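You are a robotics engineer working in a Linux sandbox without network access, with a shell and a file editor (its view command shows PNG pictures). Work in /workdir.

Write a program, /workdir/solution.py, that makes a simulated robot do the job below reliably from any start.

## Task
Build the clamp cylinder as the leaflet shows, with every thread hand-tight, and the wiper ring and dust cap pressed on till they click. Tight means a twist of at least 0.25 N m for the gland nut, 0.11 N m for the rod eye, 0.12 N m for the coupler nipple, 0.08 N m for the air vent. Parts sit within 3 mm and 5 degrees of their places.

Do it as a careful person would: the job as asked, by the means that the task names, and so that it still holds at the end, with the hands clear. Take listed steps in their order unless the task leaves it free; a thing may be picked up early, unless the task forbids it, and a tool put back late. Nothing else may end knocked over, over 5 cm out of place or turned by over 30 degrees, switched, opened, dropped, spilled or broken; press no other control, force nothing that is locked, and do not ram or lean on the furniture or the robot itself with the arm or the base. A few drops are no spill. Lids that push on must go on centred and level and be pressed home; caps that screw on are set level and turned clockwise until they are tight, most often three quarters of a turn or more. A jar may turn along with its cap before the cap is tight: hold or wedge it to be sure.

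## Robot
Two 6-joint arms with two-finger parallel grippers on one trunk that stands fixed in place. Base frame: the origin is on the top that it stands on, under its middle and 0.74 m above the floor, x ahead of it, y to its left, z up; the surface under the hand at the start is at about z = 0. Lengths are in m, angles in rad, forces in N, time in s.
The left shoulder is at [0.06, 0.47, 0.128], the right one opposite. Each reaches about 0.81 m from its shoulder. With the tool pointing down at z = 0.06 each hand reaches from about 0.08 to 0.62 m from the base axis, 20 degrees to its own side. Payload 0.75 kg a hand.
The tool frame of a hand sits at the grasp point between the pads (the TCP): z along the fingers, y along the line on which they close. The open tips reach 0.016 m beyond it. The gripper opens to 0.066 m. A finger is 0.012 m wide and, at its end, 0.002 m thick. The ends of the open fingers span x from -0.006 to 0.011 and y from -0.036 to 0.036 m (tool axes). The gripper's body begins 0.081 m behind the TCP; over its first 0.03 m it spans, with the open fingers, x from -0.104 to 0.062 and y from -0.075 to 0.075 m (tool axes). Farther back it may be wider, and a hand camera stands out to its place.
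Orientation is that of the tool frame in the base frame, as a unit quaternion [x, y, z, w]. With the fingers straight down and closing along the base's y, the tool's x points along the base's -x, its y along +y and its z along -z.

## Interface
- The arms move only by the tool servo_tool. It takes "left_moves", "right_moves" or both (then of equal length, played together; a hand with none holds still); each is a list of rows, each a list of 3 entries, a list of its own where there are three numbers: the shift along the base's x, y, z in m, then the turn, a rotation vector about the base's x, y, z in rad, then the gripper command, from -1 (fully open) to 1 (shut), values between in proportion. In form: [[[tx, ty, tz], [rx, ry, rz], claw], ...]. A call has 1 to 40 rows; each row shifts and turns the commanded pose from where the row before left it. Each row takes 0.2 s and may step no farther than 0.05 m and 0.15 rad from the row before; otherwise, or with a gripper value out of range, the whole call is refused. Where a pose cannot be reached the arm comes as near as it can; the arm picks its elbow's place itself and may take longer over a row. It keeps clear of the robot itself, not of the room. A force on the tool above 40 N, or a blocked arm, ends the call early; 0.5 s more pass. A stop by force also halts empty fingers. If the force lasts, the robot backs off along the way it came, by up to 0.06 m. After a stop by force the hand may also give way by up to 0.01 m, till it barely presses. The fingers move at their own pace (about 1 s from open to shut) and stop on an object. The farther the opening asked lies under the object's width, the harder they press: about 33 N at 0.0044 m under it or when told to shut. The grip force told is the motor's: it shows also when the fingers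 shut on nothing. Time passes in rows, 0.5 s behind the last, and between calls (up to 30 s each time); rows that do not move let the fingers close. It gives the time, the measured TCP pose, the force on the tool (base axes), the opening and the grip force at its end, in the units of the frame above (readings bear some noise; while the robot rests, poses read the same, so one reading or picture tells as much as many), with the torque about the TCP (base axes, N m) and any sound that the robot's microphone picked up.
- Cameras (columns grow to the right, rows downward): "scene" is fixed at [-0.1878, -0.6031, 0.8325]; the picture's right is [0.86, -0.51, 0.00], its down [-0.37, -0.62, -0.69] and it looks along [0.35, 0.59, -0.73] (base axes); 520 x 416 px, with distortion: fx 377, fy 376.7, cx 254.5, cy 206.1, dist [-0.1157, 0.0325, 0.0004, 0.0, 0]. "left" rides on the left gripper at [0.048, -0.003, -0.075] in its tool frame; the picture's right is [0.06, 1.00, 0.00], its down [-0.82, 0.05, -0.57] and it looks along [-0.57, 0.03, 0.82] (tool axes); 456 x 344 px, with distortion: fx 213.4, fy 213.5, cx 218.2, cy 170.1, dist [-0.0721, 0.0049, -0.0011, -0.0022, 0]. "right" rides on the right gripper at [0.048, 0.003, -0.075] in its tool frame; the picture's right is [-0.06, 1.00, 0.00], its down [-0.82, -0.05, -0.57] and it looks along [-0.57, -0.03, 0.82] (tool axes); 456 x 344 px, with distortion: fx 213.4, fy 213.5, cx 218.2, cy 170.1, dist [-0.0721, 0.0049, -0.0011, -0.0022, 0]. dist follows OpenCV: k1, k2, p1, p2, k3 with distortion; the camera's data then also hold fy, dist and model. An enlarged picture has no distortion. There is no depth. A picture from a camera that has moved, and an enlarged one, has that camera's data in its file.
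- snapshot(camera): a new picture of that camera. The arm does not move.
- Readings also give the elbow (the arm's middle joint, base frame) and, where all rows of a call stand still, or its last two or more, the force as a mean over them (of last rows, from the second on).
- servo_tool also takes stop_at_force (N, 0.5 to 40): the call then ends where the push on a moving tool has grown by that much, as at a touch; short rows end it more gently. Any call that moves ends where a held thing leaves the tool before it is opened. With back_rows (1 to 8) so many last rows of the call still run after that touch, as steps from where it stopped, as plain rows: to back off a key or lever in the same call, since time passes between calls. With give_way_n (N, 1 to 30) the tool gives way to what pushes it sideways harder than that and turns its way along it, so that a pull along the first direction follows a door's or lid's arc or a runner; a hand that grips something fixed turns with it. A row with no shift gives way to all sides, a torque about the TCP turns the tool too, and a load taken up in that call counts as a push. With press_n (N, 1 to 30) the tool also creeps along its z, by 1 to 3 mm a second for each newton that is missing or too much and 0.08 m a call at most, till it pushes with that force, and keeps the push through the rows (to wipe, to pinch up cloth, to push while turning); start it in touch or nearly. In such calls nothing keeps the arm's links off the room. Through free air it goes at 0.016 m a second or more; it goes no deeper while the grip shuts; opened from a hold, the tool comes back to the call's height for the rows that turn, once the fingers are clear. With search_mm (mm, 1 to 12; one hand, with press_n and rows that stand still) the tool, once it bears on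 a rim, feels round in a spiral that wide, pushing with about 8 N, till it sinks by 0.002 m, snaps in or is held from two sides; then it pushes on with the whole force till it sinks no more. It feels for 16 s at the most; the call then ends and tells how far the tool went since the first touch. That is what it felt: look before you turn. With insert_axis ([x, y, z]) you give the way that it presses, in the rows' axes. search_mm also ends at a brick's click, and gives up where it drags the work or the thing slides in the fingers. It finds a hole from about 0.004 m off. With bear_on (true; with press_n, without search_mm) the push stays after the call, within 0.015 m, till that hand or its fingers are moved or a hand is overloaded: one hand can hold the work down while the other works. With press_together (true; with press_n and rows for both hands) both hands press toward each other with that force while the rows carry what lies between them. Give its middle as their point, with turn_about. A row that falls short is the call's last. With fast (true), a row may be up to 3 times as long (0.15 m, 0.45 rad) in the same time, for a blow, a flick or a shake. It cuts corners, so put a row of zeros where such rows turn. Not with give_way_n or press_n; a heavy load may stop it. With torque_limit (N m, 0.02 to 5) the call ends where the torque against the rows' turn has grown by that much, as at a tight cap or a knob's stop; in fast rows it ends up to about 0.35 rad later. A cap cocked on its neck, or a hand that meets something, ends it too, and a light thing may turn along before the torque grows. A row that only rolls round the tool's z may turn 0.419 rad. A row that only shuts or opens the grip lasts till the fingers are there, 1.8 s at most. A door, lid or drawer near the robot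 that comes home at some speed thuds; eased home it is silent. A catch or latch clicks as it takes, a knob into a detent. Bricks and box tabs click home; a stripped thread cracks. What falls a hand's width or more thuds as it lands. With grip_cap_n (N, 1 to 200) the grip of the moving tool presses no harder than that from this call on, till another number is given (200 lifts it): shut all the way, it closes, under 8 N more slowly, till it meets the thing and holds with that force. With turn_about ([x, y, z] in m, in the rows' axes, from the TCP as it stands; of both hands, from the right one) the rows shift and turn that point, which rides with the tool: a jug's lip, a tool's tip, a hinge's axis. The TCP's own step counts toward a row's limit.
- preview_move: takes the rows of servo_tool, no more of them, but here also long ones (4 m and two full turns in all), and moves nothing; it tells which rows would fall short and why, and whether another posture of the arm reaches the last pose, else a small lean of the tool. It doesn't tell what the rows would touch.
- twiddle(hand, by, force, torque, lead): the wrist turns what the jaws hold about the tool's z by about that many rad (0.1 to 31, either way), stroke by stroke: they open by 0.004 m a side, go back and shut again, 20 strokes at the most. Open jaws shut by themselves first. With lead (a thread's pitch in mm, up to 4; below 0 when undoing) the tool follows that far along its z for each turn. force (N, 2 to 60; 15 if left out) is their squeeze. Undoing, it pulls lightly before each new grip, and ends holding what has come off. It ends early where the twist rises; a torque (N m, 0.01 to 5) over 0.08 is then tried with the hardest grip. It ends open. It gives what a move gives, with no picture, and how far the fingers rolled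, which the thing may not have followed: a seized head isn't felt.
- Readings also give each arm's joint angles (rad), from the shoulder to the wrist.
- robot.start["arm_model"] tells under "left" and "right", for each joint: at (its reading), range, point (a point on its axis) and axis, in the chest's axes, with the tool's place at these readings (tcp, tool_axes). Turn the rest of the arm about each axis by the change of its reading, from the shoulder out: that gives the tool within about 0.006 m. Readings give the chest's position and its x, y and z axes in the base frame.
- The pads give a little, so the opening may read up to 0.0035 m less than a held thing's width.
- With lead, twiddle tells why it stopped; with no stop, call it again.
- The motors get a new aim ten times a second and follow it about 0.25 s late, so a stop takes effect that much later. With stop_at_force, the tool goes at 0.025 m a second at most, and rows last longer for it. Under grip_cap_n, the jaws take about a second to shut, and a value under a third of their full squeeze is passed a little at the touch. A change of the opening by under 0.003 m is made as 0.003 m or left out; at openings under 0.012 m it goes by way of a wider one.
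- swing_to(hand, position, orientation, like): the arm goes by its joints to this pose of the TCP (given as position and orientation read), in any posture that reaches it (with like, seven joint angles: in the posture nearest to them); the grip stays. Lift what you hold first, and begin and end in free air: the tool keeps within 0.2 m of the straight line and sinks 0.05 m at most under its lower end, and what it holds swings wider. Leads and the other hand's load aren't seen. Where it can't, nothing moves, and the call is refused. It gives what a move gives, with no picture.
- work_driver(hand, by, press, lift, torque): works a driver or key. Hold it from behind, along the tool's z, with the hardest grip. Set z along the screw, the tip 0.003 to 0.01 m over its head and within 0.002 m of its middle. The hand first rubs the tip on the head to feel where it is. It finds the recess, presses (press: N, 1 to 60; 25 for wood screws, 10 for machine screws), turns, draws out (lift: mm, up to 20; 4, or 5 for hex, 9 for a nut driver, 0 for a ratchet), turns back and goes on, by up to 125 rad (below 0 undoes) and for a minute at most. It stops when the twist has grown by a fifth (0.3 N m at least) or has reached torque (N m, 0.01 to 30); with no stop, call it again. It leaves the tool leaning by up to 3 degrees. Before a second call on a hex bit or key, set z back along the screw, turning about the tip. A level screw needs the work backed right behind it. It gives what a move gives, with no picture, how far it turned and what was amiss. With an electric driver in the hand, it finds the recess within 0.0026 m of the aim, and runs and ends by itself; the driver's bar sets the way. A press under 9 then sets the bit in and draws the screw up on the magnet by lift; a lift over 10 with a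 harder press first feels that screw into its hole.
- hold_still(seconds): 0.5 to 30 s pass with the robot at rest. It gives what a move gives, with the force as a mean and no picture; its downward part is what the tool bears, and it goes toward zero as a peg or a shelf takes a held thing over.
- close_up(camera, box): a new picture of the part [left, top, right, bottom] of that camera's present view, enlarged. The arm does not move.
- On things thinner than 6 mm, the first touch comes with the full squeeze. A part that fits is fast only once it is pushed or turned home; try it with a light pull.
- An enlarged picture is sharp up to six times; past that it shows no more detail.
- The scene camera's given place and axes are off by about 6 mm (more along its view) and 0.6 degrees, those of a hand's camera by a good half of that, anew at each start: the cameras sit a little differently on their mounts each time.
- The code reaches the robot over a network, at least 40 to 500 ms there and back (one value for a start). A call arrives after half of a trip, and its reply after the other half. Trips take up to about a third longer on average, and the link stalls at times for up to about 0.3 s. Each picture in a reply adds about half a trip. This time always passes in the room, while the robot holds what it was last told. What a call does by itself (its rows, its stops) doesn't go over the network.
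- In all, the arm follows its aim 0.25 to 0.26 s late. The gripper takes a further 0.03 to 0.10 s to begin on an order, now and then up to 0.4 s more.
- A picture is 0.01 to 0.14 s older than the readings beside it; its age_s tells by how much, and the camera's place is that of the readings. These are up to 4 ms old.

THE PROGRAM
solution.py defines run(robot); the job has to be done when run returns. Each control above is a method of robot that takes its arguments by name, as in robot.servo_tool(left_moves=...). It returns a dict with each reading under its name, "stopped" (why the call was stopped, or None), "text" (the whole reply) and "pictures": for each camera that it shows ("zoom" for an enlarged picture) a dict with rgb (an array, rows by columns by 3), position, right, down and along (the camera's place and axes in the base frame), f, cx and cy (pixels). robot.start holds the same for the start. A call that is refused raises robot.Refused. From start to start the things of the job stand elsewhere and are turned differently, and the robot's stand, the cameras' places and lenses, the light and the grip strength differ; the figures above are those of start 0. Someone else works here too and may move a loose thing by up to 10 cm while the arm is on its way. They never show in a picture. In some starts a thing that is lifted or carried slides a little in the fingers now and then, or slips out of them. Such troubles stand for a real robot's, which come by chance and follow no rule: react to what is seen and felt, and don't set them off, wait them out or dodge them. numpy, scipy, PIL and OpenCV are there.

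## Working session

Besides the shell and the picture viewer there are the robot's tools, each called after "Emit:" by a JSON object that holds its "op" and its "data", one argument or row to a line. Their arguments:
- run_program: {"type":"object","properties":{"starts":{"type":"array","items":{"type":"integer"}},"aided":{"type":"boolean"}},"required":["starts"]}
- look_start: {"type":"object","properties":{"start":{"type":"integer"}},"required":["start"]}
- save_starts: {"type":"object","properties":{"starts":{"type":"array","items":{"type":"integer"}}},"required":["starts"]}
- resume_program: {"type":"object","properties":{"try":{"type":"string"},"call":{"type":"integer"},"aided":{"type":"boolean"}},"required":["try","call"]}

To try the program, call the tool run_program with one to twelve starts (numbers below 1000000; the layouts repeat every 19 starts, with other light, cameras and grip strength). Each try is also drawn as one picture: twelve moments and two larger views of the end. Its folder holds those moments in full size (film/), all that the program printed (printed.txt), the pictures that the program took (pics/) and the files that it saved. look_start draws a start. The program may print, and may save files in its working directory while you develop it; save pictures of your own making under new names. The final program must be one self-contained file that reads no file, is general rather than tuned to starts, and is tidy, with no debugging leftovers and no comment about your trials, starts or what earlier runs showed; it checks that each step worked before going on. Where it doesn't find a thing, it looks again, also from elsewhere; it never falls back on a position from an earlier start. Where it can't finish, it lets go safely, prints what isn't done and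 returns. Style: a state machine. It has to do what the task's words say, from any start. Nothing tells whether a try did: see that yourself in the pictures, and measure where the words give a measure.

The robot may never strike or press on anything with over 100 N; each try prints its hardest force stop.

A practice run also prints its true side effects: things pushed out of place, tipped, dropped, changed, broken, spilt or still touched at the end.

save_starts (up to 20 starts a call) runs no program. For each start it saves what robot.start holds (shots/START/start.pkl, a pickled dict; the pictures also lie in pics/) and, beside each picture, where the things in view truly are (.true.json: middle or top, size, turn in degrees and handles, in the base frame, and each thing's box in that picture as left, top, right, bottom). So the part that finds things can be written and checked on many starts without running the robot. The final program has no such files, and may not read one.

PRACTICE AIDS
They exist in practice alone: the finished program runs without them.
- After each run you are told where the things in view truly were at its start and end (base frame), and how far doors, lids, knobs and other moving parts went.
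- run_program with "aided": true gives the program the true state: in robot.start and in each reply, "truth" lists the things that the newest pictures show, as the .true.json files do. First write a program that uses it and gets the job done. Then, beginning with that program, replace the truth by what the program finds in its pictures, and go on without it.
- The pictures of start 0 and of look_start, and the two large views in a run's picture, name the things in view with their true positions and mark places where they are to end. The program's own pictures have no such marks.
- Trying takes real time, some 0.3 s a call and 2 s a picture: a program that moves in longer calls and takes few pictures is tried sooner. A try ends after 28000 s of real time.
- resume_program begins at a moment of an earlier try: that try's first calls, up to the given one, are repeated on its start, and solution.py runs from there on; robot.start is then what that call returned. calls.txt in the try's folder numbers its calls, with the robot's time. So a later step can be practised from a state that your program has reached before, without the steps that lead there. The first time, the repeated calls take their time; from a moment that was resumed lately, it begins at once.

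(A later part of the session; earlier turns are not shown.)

```bash
cd /workdir; cat src/00_*.py 2>/dev/null; cat src/10_maths.py src/20_solids.py src/30_shapes.py
```

```text
"""Builds the clamp cylinder with two arms, guided by their hand cameras.

The parts are found by colour and measured by fitting their edges.  The same
measurements calibrate the arms.  A state machine then mounts part after part
in the leaflet's order and checks each step before it goes on.
"""
import itertools

import cv2
import numpy as np
from scipy.spatial import ConvexHull
from scipy.spatial.transform import Rotation

MM = 1e-3
PI = np.pi
X, Y, Z = np.eye(3)
norm = np.linalg.norm


# ---------------------------------------------------------------- poses

def rot(vector):
    """The rotation matrix of a rotation vector."""
    return cv2.Rodrigues(np.array(vector, float))[0]


def rotvec(matrix):
    """The rotation vector of a rotation matrix."""
    m = matrix
    v = np.array([m[2, 1] - m[1, 2], m[0, 2] - m[2, 0], m[1, 0] - m[0, 1]]) / 2
    sin, cos = norm(v), (m[0, 0] + m[1, 1] + m[2, 2] - 1) / 2
    if cos < -0.99:
        return Rotation.from_matrix(m[:3, :3]).as_rotvec()
    return v * np.arctan2(sin, cos) / sin if sin > 1e-12 else v


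def frame(position=(0, 0, 0), rotation=np.eye(3)):
    pose = np.eye(4)
    pose[:3, :3], pose[:3, 3] = rotation, position
    return pose


def spin(angle):
    return frame(rotation=rot(Z * angle))


def inverse(pose):
    return frame(-pose[:3, :3].T @ pose[:3, 3], pose[:3, :3].T)


def carry(pose, points):
    """Points of a frame, given in the frame that its pose refers to."""
    return np.asarray(points) @ pose[:3, :3].T + pose[:3, 3]


def nudged(pose, step):
    """The pose shifted by step[:3] and turned about its origin by step[3:]."""
    return frame(pose[:3, 3] + step[:3], rot(step[3:]) @ pose[:3, :3])


def raised(pose, height):
    return frame(Z * height) @ pose


def difference(pose, other):
    """The step that nudges other into pose."""
    return np.r_[pose[:3, 3] - other[:3, 3], rotvec(pose[:3, :3] @ other[:3, :3].T)]


def unit(vector):
    return vector / (norm(vector, axis=-1, keepdims=True) + 1e-12)


def wrap(angle):
    return (angle + PI) % (2 * PI) - PI


def heading(vector):
    return np.arctan2(vector[1], vector[0])


def angle_between(a, b):
    return np.arctan2(norm(np.cross(a, b)), a @ b)


def pointing(yaw, tilt=0.0):
    """Fingers down, the camera looking along yaw; tilt swings them that way."""
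    return rot(Z * yaw) @ rot(-Y * tilt) @ np.diag([-1.0, 1.0, -1.0])


def grid(*axes):
    return np.stack(np.meshgrid(*axes, indexing="ij"), -1).reshape(-1, len(axes))
# ---------------------------------------------------------------- solids

def along_line(a, b, spacing):
    """Evenly spread points on a line, and its direction at each."""
    count = int(round(norm(b - a) / spacing))
    share = (np.arange(count)[:, None] + 0.5) / max(count, 1)
    return a + share * (b - a), np.tile(unit(b - a), (count, 1))


class Lathe:
    """A turned solid, or a bore if cut; the profile lists (radius, height) in mm."""

    def __init__(self, profile, at=(0, 0, 0), turn=(0, 0, 0), cut=False):
        self.profile = np.array(profile, float) * MM
        self.pose = frame(np.array(at) * MM, rot(turn))
        self.local = inverse(self.pose)
        self.cut = cut
        low, high = self.profile[0, 1], self.profile[-1, 1]
        self.centre = carry(self.pose, Z * (low + high) / 2)
        self.radius = np.hypot(self.profile[:, 0].max(), (high - low) / 2)
        self.points = self.skin(4 * MM)

    def gap(self, points):
        """Roughly the distance to the surface, negative inside."""
        x, y, z = np.moveaxis(carry(self.local, points), -1, 0)
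        radii, heights = self.profile.T
        beyond = np.maximum(heights[0] - z, z - heights[-1])
        return np.maximum(np.hypot(x, y) - np.interp(z, heights, radii), beyond)

    def edges(self, eye, spacing):
        """Points and directions of its rims, and of its outline from the eye."""
        found = []
        for radius, height in self.profile:
            count = max(12, int(2 * PI * radius / spacing))
            a = np.arange(count) * 2 * PI / count
            ring = np.c_[np.cos(a), np.sin(a), 0 * a]
            found.append((radius * ring + Z * height, np.cross(Z, ring)))
        eye = carry(self.local, eye)
        for (r0, z0), (r1, z1) in zip(self.profile, self.profile[1:]):
            if self.cut or z1 - z0 < spacing:
                continue
            level = r0 + (r1 - r0) / (z1 - z0) * (eye[2] - z0)
            half = np.arccos(np.clip(level / (norm(eye[:2]) + 1e-9), -1, 1))
            for a in heading(eye) + np.array([-half, half]):
                out = np.array([np.cos(a), np.sin(a), 0])
                found.append(along_line(r0 * out + Z * z0, r1 * out + Z * z1, spacing))
        points, directions = map(np.vstack, zip(*found))
        return carry(self.pose, points), directions @ self.pose[:3, :3].T

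    def skin(self, spacing):
        """Points all over its surface."""
        radii, heights = self.profile.T
        levels = np.r_[heights, np.arange(heights[0], heights[-1], 2 * spacing)[1:]]
        radii = np.r_[radii, np.interp(levels[len(radii):], heights, radii)]
        count = 4 * int(np.clip(PI * radii.max() / spacing / 2, 3, 6))
        angles = np.arange(count) * 2 * PI / count
        rings = [np.c_[r * np.cos(angles), r * np.sin(angles), np.full(count, z)]
                 for r, z in zip(radii, levels)]
        return carry(self.pose, np.vstack(rings))


class Block:
    """The convex solid around some corners, given in mm."""

    cut = False

    def __init__(self, corners):
        self.corners = np.array(corners, float) * MM
        hull = ConvexHull(self.corners)
        self.planes = np.unique(hull.equations.round(6), axis=0)
        self.lines = [
            self.corners[np.intersect1d(hull.simplices[i], hull.simplices[j])]
            for i, around in enumerate(hull.neighbors) for j in around
            if i < j and hull.equations[i, :3] @ hull.equations[j, :3] < 0.98]
        self.centre = self.corners.mean(0)
        self.radius = norm(self.corners - self.centre, axis=1).max()
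        self.points = self.skin(4 * MM)

    def gap(self, points):
        return (points @ self.planes[:, :3].T + self.planes[:, 3]).max(-1)

    def edges(self, eye, spacing):
        return tuple(map(np.vstack, zip(*(along_line(a, b, spacing) for a, b in self.lines))))

    def skin(self, spacing):
        return np.vstack([self.corners, self.edges(None, spacing)[0]])


def box(xs, ys, zs):
    return Block(grid(xs, ys, zs))


def prism(sides, across, zs):
    """A regular prism with a pair of flats facing along y."""
    angles = PI / 2 + (np.arange(sides) + 0.5) * 2 * PI / sides
    radius = across / 2 / np.cos(PI / sides)
    return Block([(radius * np.cos(a), radius * np.sin(a), z) for a in angles for z in zs])


def bore(radius, low, high, at=(0, 0, 0), turn=(0, 0, 0)):
    return Lathe([(radius, low), (radius, high)], at, turn, cut=True)


def within(shape, points):
    """Which points lie inside a shape, which is a list of solids."""
    inside = np.zeros(points.shape[:-1], bool)
    for solid in sorted(shape, key=lambda solid: solid.cut):
        near = ((points - solid.centre) ** 2).sum(-1) < (solid.radius + MM) ** 2
        if near.any():
            gap = solid.gap(points[near])
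            if solid.cut:
                inside[near] &= gap > 0.1 * MM
            else:
                inside[near] |= gap < -0.1 * MM
    return inside


SIGHT_STEPS = np.cumsum(np.linspace(0.4, 5, 90)) * MM


def hidden(points, eye, bodies):
    """Which points the bodies, pairs of shape and pose, hide from the eye."""
    rays, lengths = unit(eye - points), norm(eye - points, axis=1)
    blocked = np.zeros(len(points), bool)
    for shape, pose in bodies:
        centres = carry(pose, [solid.centre for solid in shape])[:, None] - points
        radii = np.array([solid.radius for solid in shape])[:, None]
        ahead = np.clip((centres * rays).sum(-1), 0, lengths)
        near = norm(centres - ahead[..., None] * rays, axis=-1) < radii
        which = np.flatnonzero(near.any(0) & ~blocked)
        if len(which):
            first = np.where(near, np.maximum(ahead - radii, 0), np.inf).min(0)[which]
            steps = np.minimum(first[:, None] + SIGHT_STEPS, lengths[which, None])
            probes = points[which, None] + rays[which, None] * steps[..., None]
            blocked[which] = within(shape, carry(inverse(pose), probes)).any(1)
    return blocked


def clearance(points, bodies, enough=0.03):
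    """The least gap between the points and the bodies, up to enough."""
    least = enough
    for shape, pose in bodies:
        local = carry(inverse(pose), points)
        low, high = local.min(0), local.max(0)
        for solid in shape:
            off = norm(solid.centre - np.clip(solid.centre, low, high))
            if not solid.cut and off < solid.radius + least:
                least = min(least, solid.gap(local).min())
    return least
# ---------------------------------------------------------------- the things, in mm

VENT_PORT, NIPPLE_PORT = (-60, 0, 88), (74, 0, 54)
VENT_HOLE, NIPPLE_HOLE = (28, 0, 20), (-28, 0, 20)

SHAPES = {
    "cylinder body": [
        box((-61.8, 94.9), (-37.8, 37.8), (1.2, 11)),
        box((57, 91), (-17, 17), (12, 54)),
        box((-72, -20), (-12, 12), (67.1, 88)),
        Lathe([(25.9, 22), (25.9, 96.5), (23.4, 96.5), (23.4, 111.9)]),
        bore(20.8, 30, 111.9), bore(5.9, -12, 0, VENT_PORT), bore(7.5, -12, 0, NIPPLE_PORT),
        *(bore(5.4, 1, 12, (x, y, 0)) for x in (-50, 82) for y in (-27, 27))],
    "fitting holder": [
        box((-55, 55), (-26, 26), (0, 20)),
        bore(5.6, -15, 0, VENT_HOLE), bore(7.2, -15, 0, NIPPLE_HOLE)],
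    "air vent": [
        Lathe([(3.5, 0), (4.8, 1.5), (4.8, 9)]), prism(6, 17, (9.3, 18.7)),
        Lathe([(7, 19), (5.5, 30)])],
    "coupler nipple": [
        Lathe([(5, 0), (6.5, 1.5), (6.5, 10)]), prism(6, 22, (10.3, 20.7)),
        Lathe([(7.6, 21), (7.6, 37), (5, 40)])],
    "dust cap": [Lathe([(11.5, 0), (11.5, 21), (10, 22.6)]), bore(8, 0, 19)],
    "piston rod": [
        Lathe([(19.5, 0.5), (19.5, 14)]),
        Lathe([(9, 14), (9, 141), (6, 144), (6, 156.5), (4, 159)])],
    "stop tube": [Lathe([(13, 0.5), (13, 29.5)]), bore(9.5, 0.5, 29.5)],
    "return spring": [Lathe([(17.7, 1), (17.7, 52)]), bore(14.3, 1, 52)],
    "guide bush": [Lathe([(19.6, 0.5), (19.6, 14), (23, 14), (23, 21.6)]), bore(9.55, 0.5, 21.6)],
    "rod seal": [Lathe([(15, 0), (15, 8)]), bore(9.5, 0, 8)],
    "gland nut": [
        Lathe([(29, 0), (29, 28.4), (27, 32.9), (12.2, 32.9), (12.2, 39)]),
        bore(9.6, 29, 39), bore(24, 0, 29)],
    "wiper ring": [Lathe([(17.4, 0.3), (17.4, 11.8)]), bore(13, 0.3, 7), bore(9.4, 7, 11.8)],
    "rod eye": [
        Lathe([(12, 0), (12, 16), (7, 21)]), bore(6.5, 0, 15),
        Lathe([(17, -7), (17, 7)], (0, 0, 35), X * PI / 2),
        bore(6.25, -7, 7, (0, 0, 35), X * PI / 2)],
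    "leaflet": [Block([(x, y, z) for x in (-210, 210)
                       for y, z in ((-96, 0), (96, 0), (96, 265))])],
}

TRUNK = [
    Lathe([(65, 0), (65, 85)], (5, 0, 0)),
    Lathe([(26, 0), (26, 700)], (20, 0, 30), -Y * 0.31)]
ARM_FOOT = [Lathe([(105, 0), (105, 25), (70, 25), (70, 170)]), box((-220, 0), (-105, 105), (0, 80))]
WALLS = ([box((595, 700), (-700, 700), (0, 700)), box((-100, 700), (575, 700), (0, 700)),
          box((-100, 700), (-700, -600), (0, 700))], np.eye(4))

FINGERS = [[Block([(x, side * y, z) for xs, ys, z in (
    ((-2.7, 8.6), (0, 2.2), 15.8), ((-18, 22), (2, 24), -44),
    ((-21, 25), (4, 24), -62), ((-16, 20), (5, 26), -81)) for x in xs for y in ys])]
    for side in (-1, 1)]
PALM = [
    box((-35, 35), (-75, 75), (-115, -81)),
    box((-118, -30), (-28, 28), (-150, -83)),
    box((30, 62), (-10, 10), (-115, -68)),
    box((-32, 32), (-32, 32), (-225, -115))]


def skin(shape, spacing):
    return np.vstack([solid.skin(spacing) for solid in shape if not solid.cut])


FINGER_SKINS = [skin(finger, 5 * MM) for finger in FINGERS]
PALM_SKIN = skin(PALM, 12 * MM)
LINK = [Lathe([(38, 0), (38, 305)])]


def fingers(gap):
    """Both fingers as bodies in the tool frame."""
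    return [(finger, frame(Y * side * gap / 2)) for finger, side in zip(FINGERS, (-1, 1))]


def hand_skin(gap):
    return np.vstack([PALM_SKIN, FINGER_SKINS[0] - Y * gap / 2, FINGER_SKINS[1] + Y * gap / 2])
```

```bash
cd /workdir; cat src/40_arm.py
```

```text
# ---------------------------------------------------------------- the arms

OPEN = 66 * MM
FAST, SLOW = 35 * MM, 8 * MM    # ways per row


class Trouble(Exception):
    """A step did not work; the state machine decides what follows."""


class Arm:
    """One arm: its kinematics, its calibration and its moves.

    Joint vectors are in the motors' terms, mirrored for the left arm so that
    both arms are alike.  Poses are the true ones as far as calibrated.
    """

    JOINTS = [0, 1, 3, 4, 5, 6]
    AXES = np.array([Z, Y, Y, Z, Y, Z])
    DEAD_BAND = np.array([3.2, 5.5, 5, 0.5, 0.5, 2]) * 1e-3

    def __init__(self, link, side):
        self.link, self.side = link, side
        start = link.last
        model = start["arm_model"][side]
        points = np.array(model["point"])[self.JOINTS] + start["chest position"]
        axes = np.array(model["axis"])[self.JOINTS]
        angles = np.array(model["at"])[self.JOINTS]
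        self.signs = np.where(self.AXES[:, 2] > 0, np.sign(axes[0, 2]), 1)
        self.limits = np.sort(np.array(model["range"])[self.JOINTS].T * self.signs, axis=0)
        self.shoulder = points[1]
        turns = self.turns(angles * self.signs)
        tool = frame(np.add(model["tcp"], start["chest position"]),
                     Rotation.from_matrix(np.transpose(model["tool_axes"])).as_matrix())
        self.upper = turns[1].T @ (points[2] - points[1]) * [1, 0, 1]
        self.fore = norm(points[4] - points[2])
        self.flange = frame(Z * norm(tool[:3, 3] - points[4]), turns[5].T @ tool[:3, :3])
        self.offsets = np.zeros(6)
        self.lens = start["pictures"][side]
        self.given_mount = inverse(tool) @ camera_pose(self.lens)
        self.mount = self.given_mount
        self.slack = np.zeros(6)
        self.claw = -1.0
        self.table_colour = np.array([0.43, -0.18])

    # kinematics

    def turns(self, q):
        return list(itertools.accumulate(map(rot, self.AXES * q[:, None]), np.matmul))

    def chain(self, q):
        """The tool's pose, and a point and the axis of each joint."""
        turns = self.turns(q)
        elbow = self.shoulder + turns[1] @ self.upper
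        wrist = elbow + turns[2][:, 2] * self.fore
        points = np.array([self.shoulder] * 2 + [elbow] + [wrist] * 3)
        axes = np.einsum("ijk,ik->ij", turns, self.AXES)
        return frame(wrist, turns[5]) @ self.flange, points, axes

    def tool_at(self, q):
        return self.chain(q + self.offsets)[0]

    def solve(self, pose, spare=0.06):
        """The joints for a pose, elbow up and wrist bent down, or None."""
        wrist = pose @ inverse(self.flange)
        arm = wrist[:3, 3] - self.shoulder
        upper, span = norm(self.upper), norm(arm)
        bend = (span ** 2 - upper ** 2 - self.fore ** 2) / (2 * upper * self.fore)
        if abs(bend) > 0.985:
            return None
        bend, crook = np.arccos(bend), np.arctan2(self.upper[0], self.upper[2])
        lean = np.arccos(arm[2] / span) - np.arcsin(self.fore * np.sin(bend) / span)
        q = np.array([heading(arm), lean - crook, bend + crook, 0, 0, 0])
        rest = rot(Y * -(q[1] + q[2])) @ rot(Z * -q[0]) @ wrist[:3, :3]
        q[3:] = heading(rest[:2, 2]), np.arccos(rest[2, 2]), np.arctan2(rest[2, 1], -rest[2, 0])
        q = wrap(q - self.offsets)
        inside = (q > self.limits[0] + spare) & (q < self.limits[1] - spare)
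        return q if inside.all() and q[4] > 0.25 else None

    def aloft(self, waist, radius, yaw=0.0, tilt=0.0):
        """A posture with the fingers above all that stands on the table."""
        place = self.shoulder * [1, 1, 0] + [radius * np.cos(waist), radius * np.sin(waist), 0.31]
        return self.solve(frame(place, pointing(waist + yaw, tilt)), 0.15)

    def rising(self, q, height, radius):
        """Postures that lift the hand straight up, drawing it in where that is needed."""
        path, pose = [q], self.tool_at(q)
        while len(path) < 40:
            inward = (self.shoulder - pose[:3, 3]) * [1, 1, 0]
            lift = min(15 * MM, height - pose[2, 3])
            if lift < MM and norm(inward) < radius:
                break
            steps = [Z * lift, Z * lift + unit(inward) * 15 * MM] if lift >= MM else []
            for step in steps + [unit(inward) * 15 * MM]:
                q = self.solve(frame(step) @ pose, 0.03)
                if q is not None and abs(q - path[-1]).max() < 0.5:
                    break
            else:
                break
            pose = frame(step) @ pose
            path.append(q)
        return path

    # readings

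    def read(self, name):
        return self.link.last[f"{self.side}_{name}"]

    @property
    def q(self):
        """The joint readings, refined by the finer position reading."""
        q = np.array(self.read("joint angles"))[self.JOINTS] * self.signs
        tool, points, axes = self.chain(q)
        jacobian = np.cross(axes, tool[:3, 3] - points).T
        miss = self.read("position") - tool[:3, 3]
        return q + jacobian.T @ np.linalg.solve(jacobian @ jacobian.T + 0.03 * np.eye(3), miss)

    def q_of(self, picture):
        """The joints at which a picture of the hand's camera was taken."""
        q, goal = self.q, camera_pose(picture) @ inverse(self.given_mount)
        for _ in range(2):
            tool, points, axes = self.chain(q)
            jacobian = np.c_[np.cross(axes, tool[:3, 3] - points), axes].T
            q = q + np.linalg.lstsq(jacobian, difference(goal, tool), rcond=1e-3)[0]
        return q

    @property
    def tool(self):
        return self.tool_at(self.q)

    pose = tool

    @property
    def gap(self):
        return self.read("finger_gap")

    def bodies(self, q):
        """The hand and both links as bodies."""
        tool, points, _ = self.chain(q + self.offsets)
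        found = [(PALM, tool)] + [(shape, tool @ pose) for shape, pose in fingers(self.gap)]
        for a, b in (points[1:3], points[2:4]):
            turn = unit(np.cross(Z, b - a)) * angle_between(Z, b - a)
            found.append((LINK, frame(a, rot(turn))))
        return found

    # moves

    def send(self, rows, **options):
        """Plays rows of shift and turn; tells why the arm stopped, if it did."""
        for first in range(0, len(rows), 40):
            moves = [[list(row[:3]), list(row[3:]), self.claw] for row in rows[first:first + 40]]
            reply = self.link.call("servo_tool", **{f"{self.side}_moves": moves}, **options)
            if reply["stopped"]:
                self.slack = np.zeros(6)
                return reply["stopped"]
        return None

    def follow(self, path, **options):
        """Goes through joint vectors, leading each joint by its friction's dead band."""
        poses = [self.chain(path[0] + self.slack * self.DEAD_BAND)[0]]
        for before, q in zip(path, path[1:]):
            self.slack = np.where(abs(q - before) > 3e-4, np.sign(q - before), self.slack)
            poses.append(self.chain(q + self.slack * self.DEAD_BAND)[0])
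        return self.send([difference(b, a) for a, b in zip(poses, poses[1:])], **options)

    def paced(self, corners, pace):
        """A joint path through the corners, in rows that ease in and out."""
        fine = np.vstack([np.linspace(a, b, 1 + int(20 * abs(b - a).max()), endpoint=False)
                          for a, b in zip(corners, corners[1:])] + [corners[-1]])
        poses = [self.chain(q)[0] for q in fine]
        steps = np.array([difference(b, a) for a, b in zip(poses, poses[1:])])
        rows = np.max([norm(steps[:, :3], axis=1) / pace, norm(steps[:, 3:], axis=1) / 0.12,
                       abs(np.diff(fine, axis=0)).max(1) / 0.15], axis=0)
        done = np.r_[0, np.cumsum(rows + 1e-9)]
        count = int(done[-1]) + 1 + 2 * (done[-1] > 1)
        speed = np.minimum(1, np.minimum(np.arange(count) + 1, count - np.arange(count)) / 2)
        marks = np.r_[0, np.cumsum(speed)] / speed.sum() * done[-1]
        return np.array([np.interp(marks, done, column) for column in fine.T]).T

    def line(self, goal, pace=SLOW, **options):
        """Moves the tool straight to a pose."""
        start = self.tool
        step = difference(goal, start)
        count = int(max(norm(step[:3]) / pace, norm(step[3:]) / 0.1)) + 1
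        path = [self.solve(nudged(start, step * (k + 1) / count), 0) for k in range(count)]
        if any(q is None for q in path):
            raise Trouble(f"out of the {self.side} arm's reach")
        return self.follow([self.q] + path, **options)

    def correct(self, goal):
        """One short step to a pose, which leaves alone the joints that are nearly right."""
        q, aim = self.q, self.solve(goal, 0)
        if aim is None:
            raise Trouble(f"out of the {self.side} arm's reach")
        return self.follow(self.paced([q, np.where(abs(aim - q) < 7e-4, q, aim)], 20 * MM))

    def settle(self, goal, aside=0.7 * MM, height=2 * MM, ahead=0.02):
        """Corrects the tool until a point ahead of it is near enough to its goal."""
        lead = frame(Z * ahead)
        for _ in range(8):
            miss = difference(goal @ lead, self.tool @ lead)
            if norm(miss[:2]) < aside and abs(miss[2]) < height and norm(miss[3:]) < 0.02:
                break
            self.correct(goal)

    def set_gap(self, gap, **options):
        self.claw = float(np.clip(1 - 2 * gap / OPEN, -1, 1))
        return self.send([np.zeros(6)], **options)


class Link:
    """The robot, with its latest readings."""

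    def __init__(self, robot):
        self.robot, self.last = robot, dict(robot.start)

    def call(self, control, **arguments):
        reply = getattr(self.robot, control)(**arguments)
        self.last.update(reply)
        return reply


def camera_pose(picture):
    axes = np.transpose([picture["right"], picture["down"], picture["along"]])
    return frame(picture["position"], Rotation.from_matrix(axes).as_matrix())
```

```bash
cd /workdir; cat src/50_view.py src/55_calib.py src/60_things.py
```

```text
# ---------------------------------------------------------------- pictures

# Colours as log(red / green) and log(blue / green), less those of the table.
TINTS = {"grey": (-0.38, 0.11), "green": (-0.7, -0.25), "blue": (-0.55, 0.6), "red": (0.5, 0.03),
         "brass": (-0.1, -0.42), "wood": (-0.19, -0.16)}


class View:
    """One picture of a hand camera, free of distortion."""

    def __init__(self, picture, arm):
        rgb = np.asarray(picture["rgb"])
        self.f, self.middle = picture["f"], np.array([picture["cx"], picture["cy"]])
        self.size = np.array(rgb.shape[1::-1])
        if "dist" in picture:
            lens = np.array([[self.f, 0, self.middle[0]], [0, picture["fy"], self.middle[1]], Z])
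            ideal = np.array([[self.f, 0, self.middle[0]], [0, self.f, self.middle[1]], Z])
            rgb = cv2.undistort(rgb, lens, np.array(picture["dist"], float), None, ideal)
        self.rgb = rgb
        self.tones = cv2.GaussianBlur(np.sqrt(rgb.astype(np.float32) / 255), (0, 0), 0.8)
        self.arm, self.q, self.gap = arm, arm.q_of(picture), arm.gap
        self.slopes, self.tints = {}, {}
        logs = np.log(cv2.GaussianBlur(rgb.astype(np.float32), (0, 0), 0.8) + 4)
        colour = logs[..., ::2] - logs[..., 1:2]
        reddish = (abs(colour - [0.5, -0.17]) < 0.24).all(-1) & (rgb[..., 0] > 70)
        if "dist" in picture and reddish.mean() > 0.08:
            arm.table_colour = np.median(colour[reddish], axis=0)
        self.colour = (colour - arm.table_colour).astype(np.float32)

    @property
    def tool(self):
        return self.arm.tool_at(self.q)

    @property
    def pose(self):
        return self.tool @ self.arm.mount

    def fingers(self):
        tool = self.tool
        return [(shape, tool @ pose) for shape, pose in fingers(self.gap)]

    def project(self, points):
        seen = carry(inverse(self.pose), points)
        return seen[..., :2] / np.maximum(seen[..., 2:], 2 * MM) * self.f + self.middle

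    def rays(self, pixels):
        slopes = (np.asarray(pixels, float) - self.middle) / self.f
        return np.concatenate([slopes, np.ones_like(slopes[..., :1])], -1) @ self.pose[:3, :3].T

    def on_level(self, pixels, height):
        """Where the rays through some pixels meet a level plane."""
        rays, eye = self.rays(pixels), self.pose[:3, 3]
        return eye + rays * (height - eye[2]) / np.minimum(rays[..., 2:], -1e-3)

    def pixel_size(self, point):
        return carry(inverse(self.pose), point)[2] / self.f

    def contains(self, pixels, margin=4):
        return ((pixels > margin) & (pixels < self.size - 1 - margin)).all(-1)

    def tint(self, name):
        """How strongly each pixel shows a tint, from 0 to 1."""
        if name not in self.tints:
            if name == "table":
                strength = np.clip(2 - norm(self.colour, axis=-1) / 0.1, 0, 1)
            else:
                pure = np.array(TINTS[name])
                along = self.colour @ pure / (pure @ pure)
                aside = abs(self.colour @ [-pure[1], pure[0]]) / (pure @ pure)
                strength = np.clip((along - 0.3) / 0.45, 0, 1) \
                    * np.clip((0.65 - aside / np.maximum(along, 0.3)) / 0.25, 0, 1)
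            self.tints[name] = strength.astype(np.float32)
        return self.tints[name]

    def cover(self, bodies):
        """The mask of the pixels that the bodies cover."""
        mask = np.zeros(self.size[::-1], np.uint8)
        to_camera = inverse(self.pose)
        for shape, pose in bodies:
            for solid in shape:
                points = carry(pose, solid.points)
                points = points[carry(to_camera, points)[:, 2] > 5 * MM]
                if len(points) > 2 and not solid.cut:
                    corners = self.project(points).clip(-2e4, 2e4).round().astype(np.int32)
                    cv2.fillConvexPoly(mask, cv2.convexHull(corners), 1)
        return mask

    def outline(self, shape, pose, others=()):
        """The visible edge points of a body, with their pixels and normals."""
        eye = self.pose[:3, 3]
        spacing = max(1.2 * MM, 6 * self.pixel_size(pose[:3, 3]))
        edges = [solid.edges(carry(inverse(pose), eye), spacing) for solid in shape]
        points, directions = map(np.vstack, zip(*edges))
        points, directions = carry(pose, points), directions @ pose[:3, :3].T
        pixels = self.project(points)
        tangents = self.project(points + directions * 0.1 * MM) - pixels
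        shown = self.contains(pixels)
        shown[shown] = ~hidden(points[shown], eye, [(shape, pose), *self.fingers(), *others])
        return points[shown], pixels[shown], unit(tangents[shown] @ [[0, 1], [-1, 0]])

    def find_edges(self, pixels, normals, reach):
        """The offset of the best edge along each normal, and its weight."""
        half = int(np.ceil(2 * reach)) + 3
        offsets = np.arange(-half, half + 1) * 0.5
        profiles = 0
        for aside in (-1.5, 0, 1.5):
            probes = ((pixels + aside * normals @ [[0, 1], [-1, 0]])[:, None]
                      + normals[:, None] * offsets[:, None]).astype(np.float32)
            profiles = profiles + cv2.remap(self.tones, probes, None, cv2.INTER_LINEAR,
                                            borderMode=cv2.BORDER_REPLICATE) / 3
        slope = norm(profiles[:, 2:] - profiles[:, :-2], axis=2)
        before, here, after = slope[:, :-2], slope[:, 1:-1], slope[:, 2:]
        offsets = offsets[2:-2]
        merit = ((here >= after) & (here > before)) * np.minimum(here, 0.06) \
            * np.exp(-0.5 * (offsets / (0.6 * reach)) ** 2)
        best = np.arange(len(pixels)), merit.argmax(1)
        bow = np.minimum(before[best] - 2 * here[best] + after[best], -1e-9)
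        weights = np.clip((here[best] - 0.008) / 0.03, 0, 1) * (merit[best] > 0)
        shifts = np.clip(0.25 * (before[best] - after[best]) / bow, -0.5, 0.5)
        return offsets[best[1]] + shifts, weights

    def agreement(self, pixels, normals, shifts, blur):
        """For each shift, how well the picture's edges run along an outline (up to 1)."""
        if blur not in self.slopes:
            tones = cv2.GaussianBlur(self.tones, (0, 0), blur) if blur else self.tones
            dx, dy = (cv2.Sobel(tones, cv2.CV_32F, *d) * np.hypot(1, blur) / 8 for d in ((1, 0), (0, 1)))
            self.slopes[blur] = np.dstack([(dx * dx).sum(2), (dx * dy).sum(2), (dy * dy).sum(2)])
        probes = (shifts[:, None] + pixels).astype(np.float32)
        xx, xy, yy = np.moveaxis(cv2.remap(self.slopes[blur], probes, None, cv2.INTER_LINEAR), -1, 0)
        u, v = normals.T
        across = np.maximum(xx * u * u + 2 * xy * u * v + yy * v * v, 0)
        energy = xx + yy + 1e-9
        return ((2 * (across / energy) ** 2 - 0.75) / 1.25 * energy / (energy + 0.012 ** 2)).mean(1)

    def filling(self, tint, body, others, shifts):
        """For each shift, how well a tint fills a body's silhouette and ends there (up to 1)."""
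        inside, blocked = self.cover([body]), self.cover([*self.fingers(), *others])
        width = max(2.5, 0.14 * np.sqrt(inside.sum()))
        around = cv2.distanceTransform(1 - inside, cv2.DIST_L2, 3)
        means = []
        for mask in (inside > 0, (around > 1) & (around < 1 + width)):
            pixels = np.argwhere(mask & (blocked == 0))[:, ::-1]
            if len(pixels) < 10:
                return np.zeros(len(shifts))
            pixels = pixels[np.linspace(0, len(pixels) - 1, 199).astype(int)]
            probes = (shifts[:, None] + pixels).astype(np.float32)
            means.append(cv2.remap(self.tint(tint), probes, None, cv2.INTER_NEAREST).mean(1))
        return means[0] - means[1]


class Fit:
    """A body's pose, drawn onto the edges in a view.

    The spread tells how far the pose may be from the first guess: shifts along
    and turns about the given axes.
    """

    def __init__(self, view, shape, guess, spread, others=(), axes=np.eye(3), reach=2 * MM):
        self.view, self.pose, self.score, self.count = view, guess, 0.0, 0
        scale = max(min(view.pixel_size(carry(guess, solid.centre)) for solid in shape), 0.02 * MM)
        prior = np.kron(np.eye(2), axes.T) / np.array(spread)[:, None]
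        fine = max(1.5, 0.4 * MM / scale)
        for reach in np.geomspace(max(reach / scale, 2 * fine), fine, 5):
            points, pixels, normals = view.outline(shape, self.pose, others)
            if len(points) < 12:
                self.score = 0.0
                return
            offsets, weights = view.find_edges(pixels, normals, reach)
            jacobian = self.jacobian(points, normals)
            step, drift = np.zeros(6), prior @ difference(self.pose, guess)
            for _ in range(4):
                misses = jacobian @ step - offsets
                trust = weights / (1 + (4 * misses / reach) ** 2) / (0.8 * reach) ** 2
                self.hessian = jacobian.T @ (jacobian * trust[:, None])
                self.gradient = jacobian.T @ (trust * misses)
                change = np.linalg.solve(self.hessian + prior.T @ prior,
                                         -self.gradient - prior.T @ (drift + prior @ step))
                step += change
            self.gradient += self.hessian @ change
            self.pose = nudged(self.pose, step)
        _, pixels, normals = view.outline(shape, self.pose, others)
        self.count = len(pixels)
        if self.count:
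            self.score = view.agreement(pixels, normals, np.zeros((1, 2)), 0)[0]

    def jacobian(self, points, normals):
        """How a nudge of the pose moves the edge points along their normals."""
        camera = self.view.pose
        seen = carry(inverse(camera), points)
        pulls = np.c_[normals, -(normals * seen[:, :2]).sum(1) / seen[:, 2]]
        pulls = pulls * self.view.f / seen[:, 2:] @ camera[:3, :3].T
        return np.c_[pulls, np.cross(points - self.pose[:3, 3], pulls)]
# ---------------------------------------------------------------- calibration

class Spot:
    """Where a thing stands or lies on the table, for as long as it stays there."""

    def __init__(self, pose):
        self.pose = pose


class Sighting:
    """A fit of a thing at a spot, boiled down to a weighted measure of its pose."""

    def __init__(self, fit, spot):
        view = fit.view
        self.arm, self.q, self.camera = view.arm, view.q, view.pose
        self.spot, self.pose = spot, fit.pose
        ray = fit.pose[:3, 3] - self.camera[:3, 3]
        sway = np.vstack([np.cross(np.eye(3), ray).T, np.eye(3)]) * 0.002
        doubt = sway @ sway.T + np.diag([0.3 * MM] * 3 + [0.01] * 3) ** 2
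        doubt[:3, :3] += np.outer(ray, ray) * (0.004 + 0.02 / np.sqrt(fit.count)) ** 2
        soften = np.linalg.inv(np.eye(6) + fit.hessian @ doubt)
        values, vectors = np.linalg.eigh(soften @ fit.hessian)
        keep = values > 4
        self.root = vectors.T[keep] * np.sqrt(values[keep, None])
        self.bias = vectors.T[keep] @ soften @ fit.gradient / np.sqrt(values[keep])

    def linearised(self):
        """Its weighted miss, and how that changes with joints, mount and spot."""
        tool, points, axes = self.arm.chain(self.q + self.arm.offsets)
        camera, place = tool @ self.arm.mount, self.spot.pose[:3, 3]
        points = np.vstack([points, np.tile(camera[:3, 3], (3, 1))])
        axes = np.vstack([axes, tool[:3, :3].T])
        turning = -np.c_[np.cross(axes, place - points), axes].T
        shifting = -np.vstack([tool[:3, :3], np.zeros((3, 3))])
        change = np.c_[turning[:, :6], shifting, turning[:, 6:], np.eye(6)[:, [0, 1, 5]]]
        then = self.camera @ inverse(camera)
        miss = self.root @ difference(then @ self.spot.pose, self.pose) + self.bias
        return miss, self.root @ np.kron(np.eye(2), then[:3, :3]) @ change


def calibrate(arms, sightings, rounds=3):
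    """Adjusts joint offsets, camera mounts and spots to all the sightings."""
    spots = list(dict.fromkeys(sighting.spot for sighting in sightings))
    prior = np.repeat([0.03, 3 * MM, 0.005], [6, 3, 3]) ** -2.0
    first = 12 * len(arms)
    for _ in range(rounds if sightings else 0):
        state = np.concatenate([np.r_[arm.offsets, difference(arm.mount, arm.given_mount)]
                                for arm in arms] + [np.zeros(3 * len(spots))])
        hessian = np.diag(np.r_[np.tile(prior, len(arms)), np.tile([1, 1, 10], len(spots))])
        gradient = hessian @ state
        rows = [sighting.linearised() for sighting in sightings]
        usual = max(8, 3 * np.median([miss @ miss for miss, _ in rows]))
        for sighting, (miss, change) in zip(sightings, rows):
            which = np.r_[12 * arms.index(sighting.arm) + np.arange(12),
                          first + 3 * spots.index(sighting.spot) + np.arange(3)]
            weight = 1 / (1 + miss @ miss / usual)
            hessian[np.ix_(which, which)] += weight * change.T @ change
            gradient[which] += weight * change.T @ miss
        step = np.linalg.solve(hessian, -gradient)
        for arm, part in zip(arms, step[:first].reshape(-1, 12)):
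            arm.offsets, arm.mount = arm.offsets + part[:6], nudged(arm.mount, part[6:])
        for spot, (x, y, yaw) in zip(spots, step[first:].reshape(-1, 3)):
            spot.pose = nudged(spot.pose, np.array([x, y, 0, 0, 0, yaw]))
# ---------------------------------------------------------------- things and their recognition

UPRIGHT = 0


class Thing:
    """A thing of the job.  It is at a spot, on a parent (thing or arm), or lost."""

    def __init__(self, name, tint, tilts=(UPRIGHT,), turned=True):
        self.name, self.tint, self.shape = name, tint, SHAPES[name]
        self.points = skin(self.shape, 4 * MM)
        low, high = self.points.min(0), self.points.max(0)
        self.centre, self.size = (low + high) / 2, high - low
        self.tilts, self.turned = np.radians(tilts), turned
        self.spot = self.parent = self.local = None
        self.last_seen = None

    def __str__(self):
        return self.name

    @property
    def pose(self):
        if self.parent is not None:
            return None if self.parent.pose is None else self.parent.pose @ self.local
        return self.spot.pose if self.spot else None

    @property
    def middle(self):
        return carry(self.pose, self.centre)

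    @property
    def body(self):
        return self.shape, self.pose

    def put_at(self, pose):
        self.spot, self.parent = Spot(pose), None

    def put_on(self, parent, local):
        self.spot, self.parent, self.local = None, parent, local

    def lose(self):
        self.last_seen = self.middle
        self.spot = self.parent = None

    def resting(self, middle, yaw, tilt):
        """Its pose on the table with its middle over a point."""
        rotation = rot(Z * yaw) @ rot(X * tilt)
        position = middle - rotation @ self.centre
        position[2] = -(self.points @ rotation[2]).min() if tilt else 0
        return frame(position, rotation)

    def ways_to_rest(self, middle, tilts):
        for tilt in tilts:
            alike = self.turned and abs(np.sin(tilt)) < 0.1
            for yaw in [0] if alike else np.arange(20) * PI / 10:
                yield self.resting(middle, yaw, tilt)

    def levelled(self, pose):
        """The resting pose nearest to a measured one."""
        tilt = self.tilts[np.argmin(abs(self.tilts - angle_between(pose[:3, 2], Z)))]
        yaw = heading(pose[:3, 2]) + PI / 2 if abs(np.sin(tilt)) > 0.1 else heading(pose[:3, 0])
        return self.resting(carry(pose, self.centre), yaw, tilt)


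def square(half, steps):
    return grid(*[np.linspace(-half, half, 2 * steps + 1)] * 2)


def match(view, thing, guesses, reach, spread, others):
    """The best fit of a thing near any of the guesses, which may be reach pixels off.

    Its quality runs up to 1 and joins the evidence of colour and edges.
    """
    def slide(pose, half, steps, edges):
        shifts = square(half, steps)
        merit = view.filling(thing.tint, (thing.shape, pose), others, shifts)
        if edges:
            _, pixels, normals = view.outline(thing.shape, pose, others)
            if len(pixels):
                merit = merit + view.agreement(pixels, normals, shifts, round(half / steps))
        middle = carry(pose, thing.centre)
        moved = view.on_level(view.project(middle) + shifts[merit.argmax()], middle[2])
        return merit.max(), frame(moved - middle) @ pose

    found = sorted((slide(pose, reach, 8, False) for pose in guesses), key=lambda f: -f[0])
    best = None
    for merit, pose in found[:4]:
        if merit < max(0.15, found[0][0] - 0.2):
            break
        scale = view.pixel_size(carry(pose, thing.centre))
        pose = slide(pose, max(reach / 5, 3 * MM / scale), 6, True)[1]
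        fit = Fit(view, thing.shape, pose, spread, others, reach=max(2 * MM, thing.size.max() / 25))
        filling = view.filling(thing.tint, (thing.shape, fit.pose), others, np.zeros((1, 2)))[0]
        fit.quality = np.sqrt(max(filling, 0) * max(fit.score, 0))
        if best is None or fit.quality > best.quality:
            best = fit
    return best


def blobs(mask):
    """The pixels of each patch of a mask, the largest first."""
    count, labels = cv2.connectedComponents(mask.astype(np.uint8))
    sizes = np.bincount(labels.ravel())
    return [np.argwhere(labels == i)[:, ::-1]
            for i in sorted(range(1, count), key=lambda i: -sizes[i]) if sizes[i] > 20]


def grown(mask, pixels):
    return cv2.dilate(mask.astype(np.uint8), np.ones((2 * pixels + 1,) * 2, np.uint8)) > 0
```

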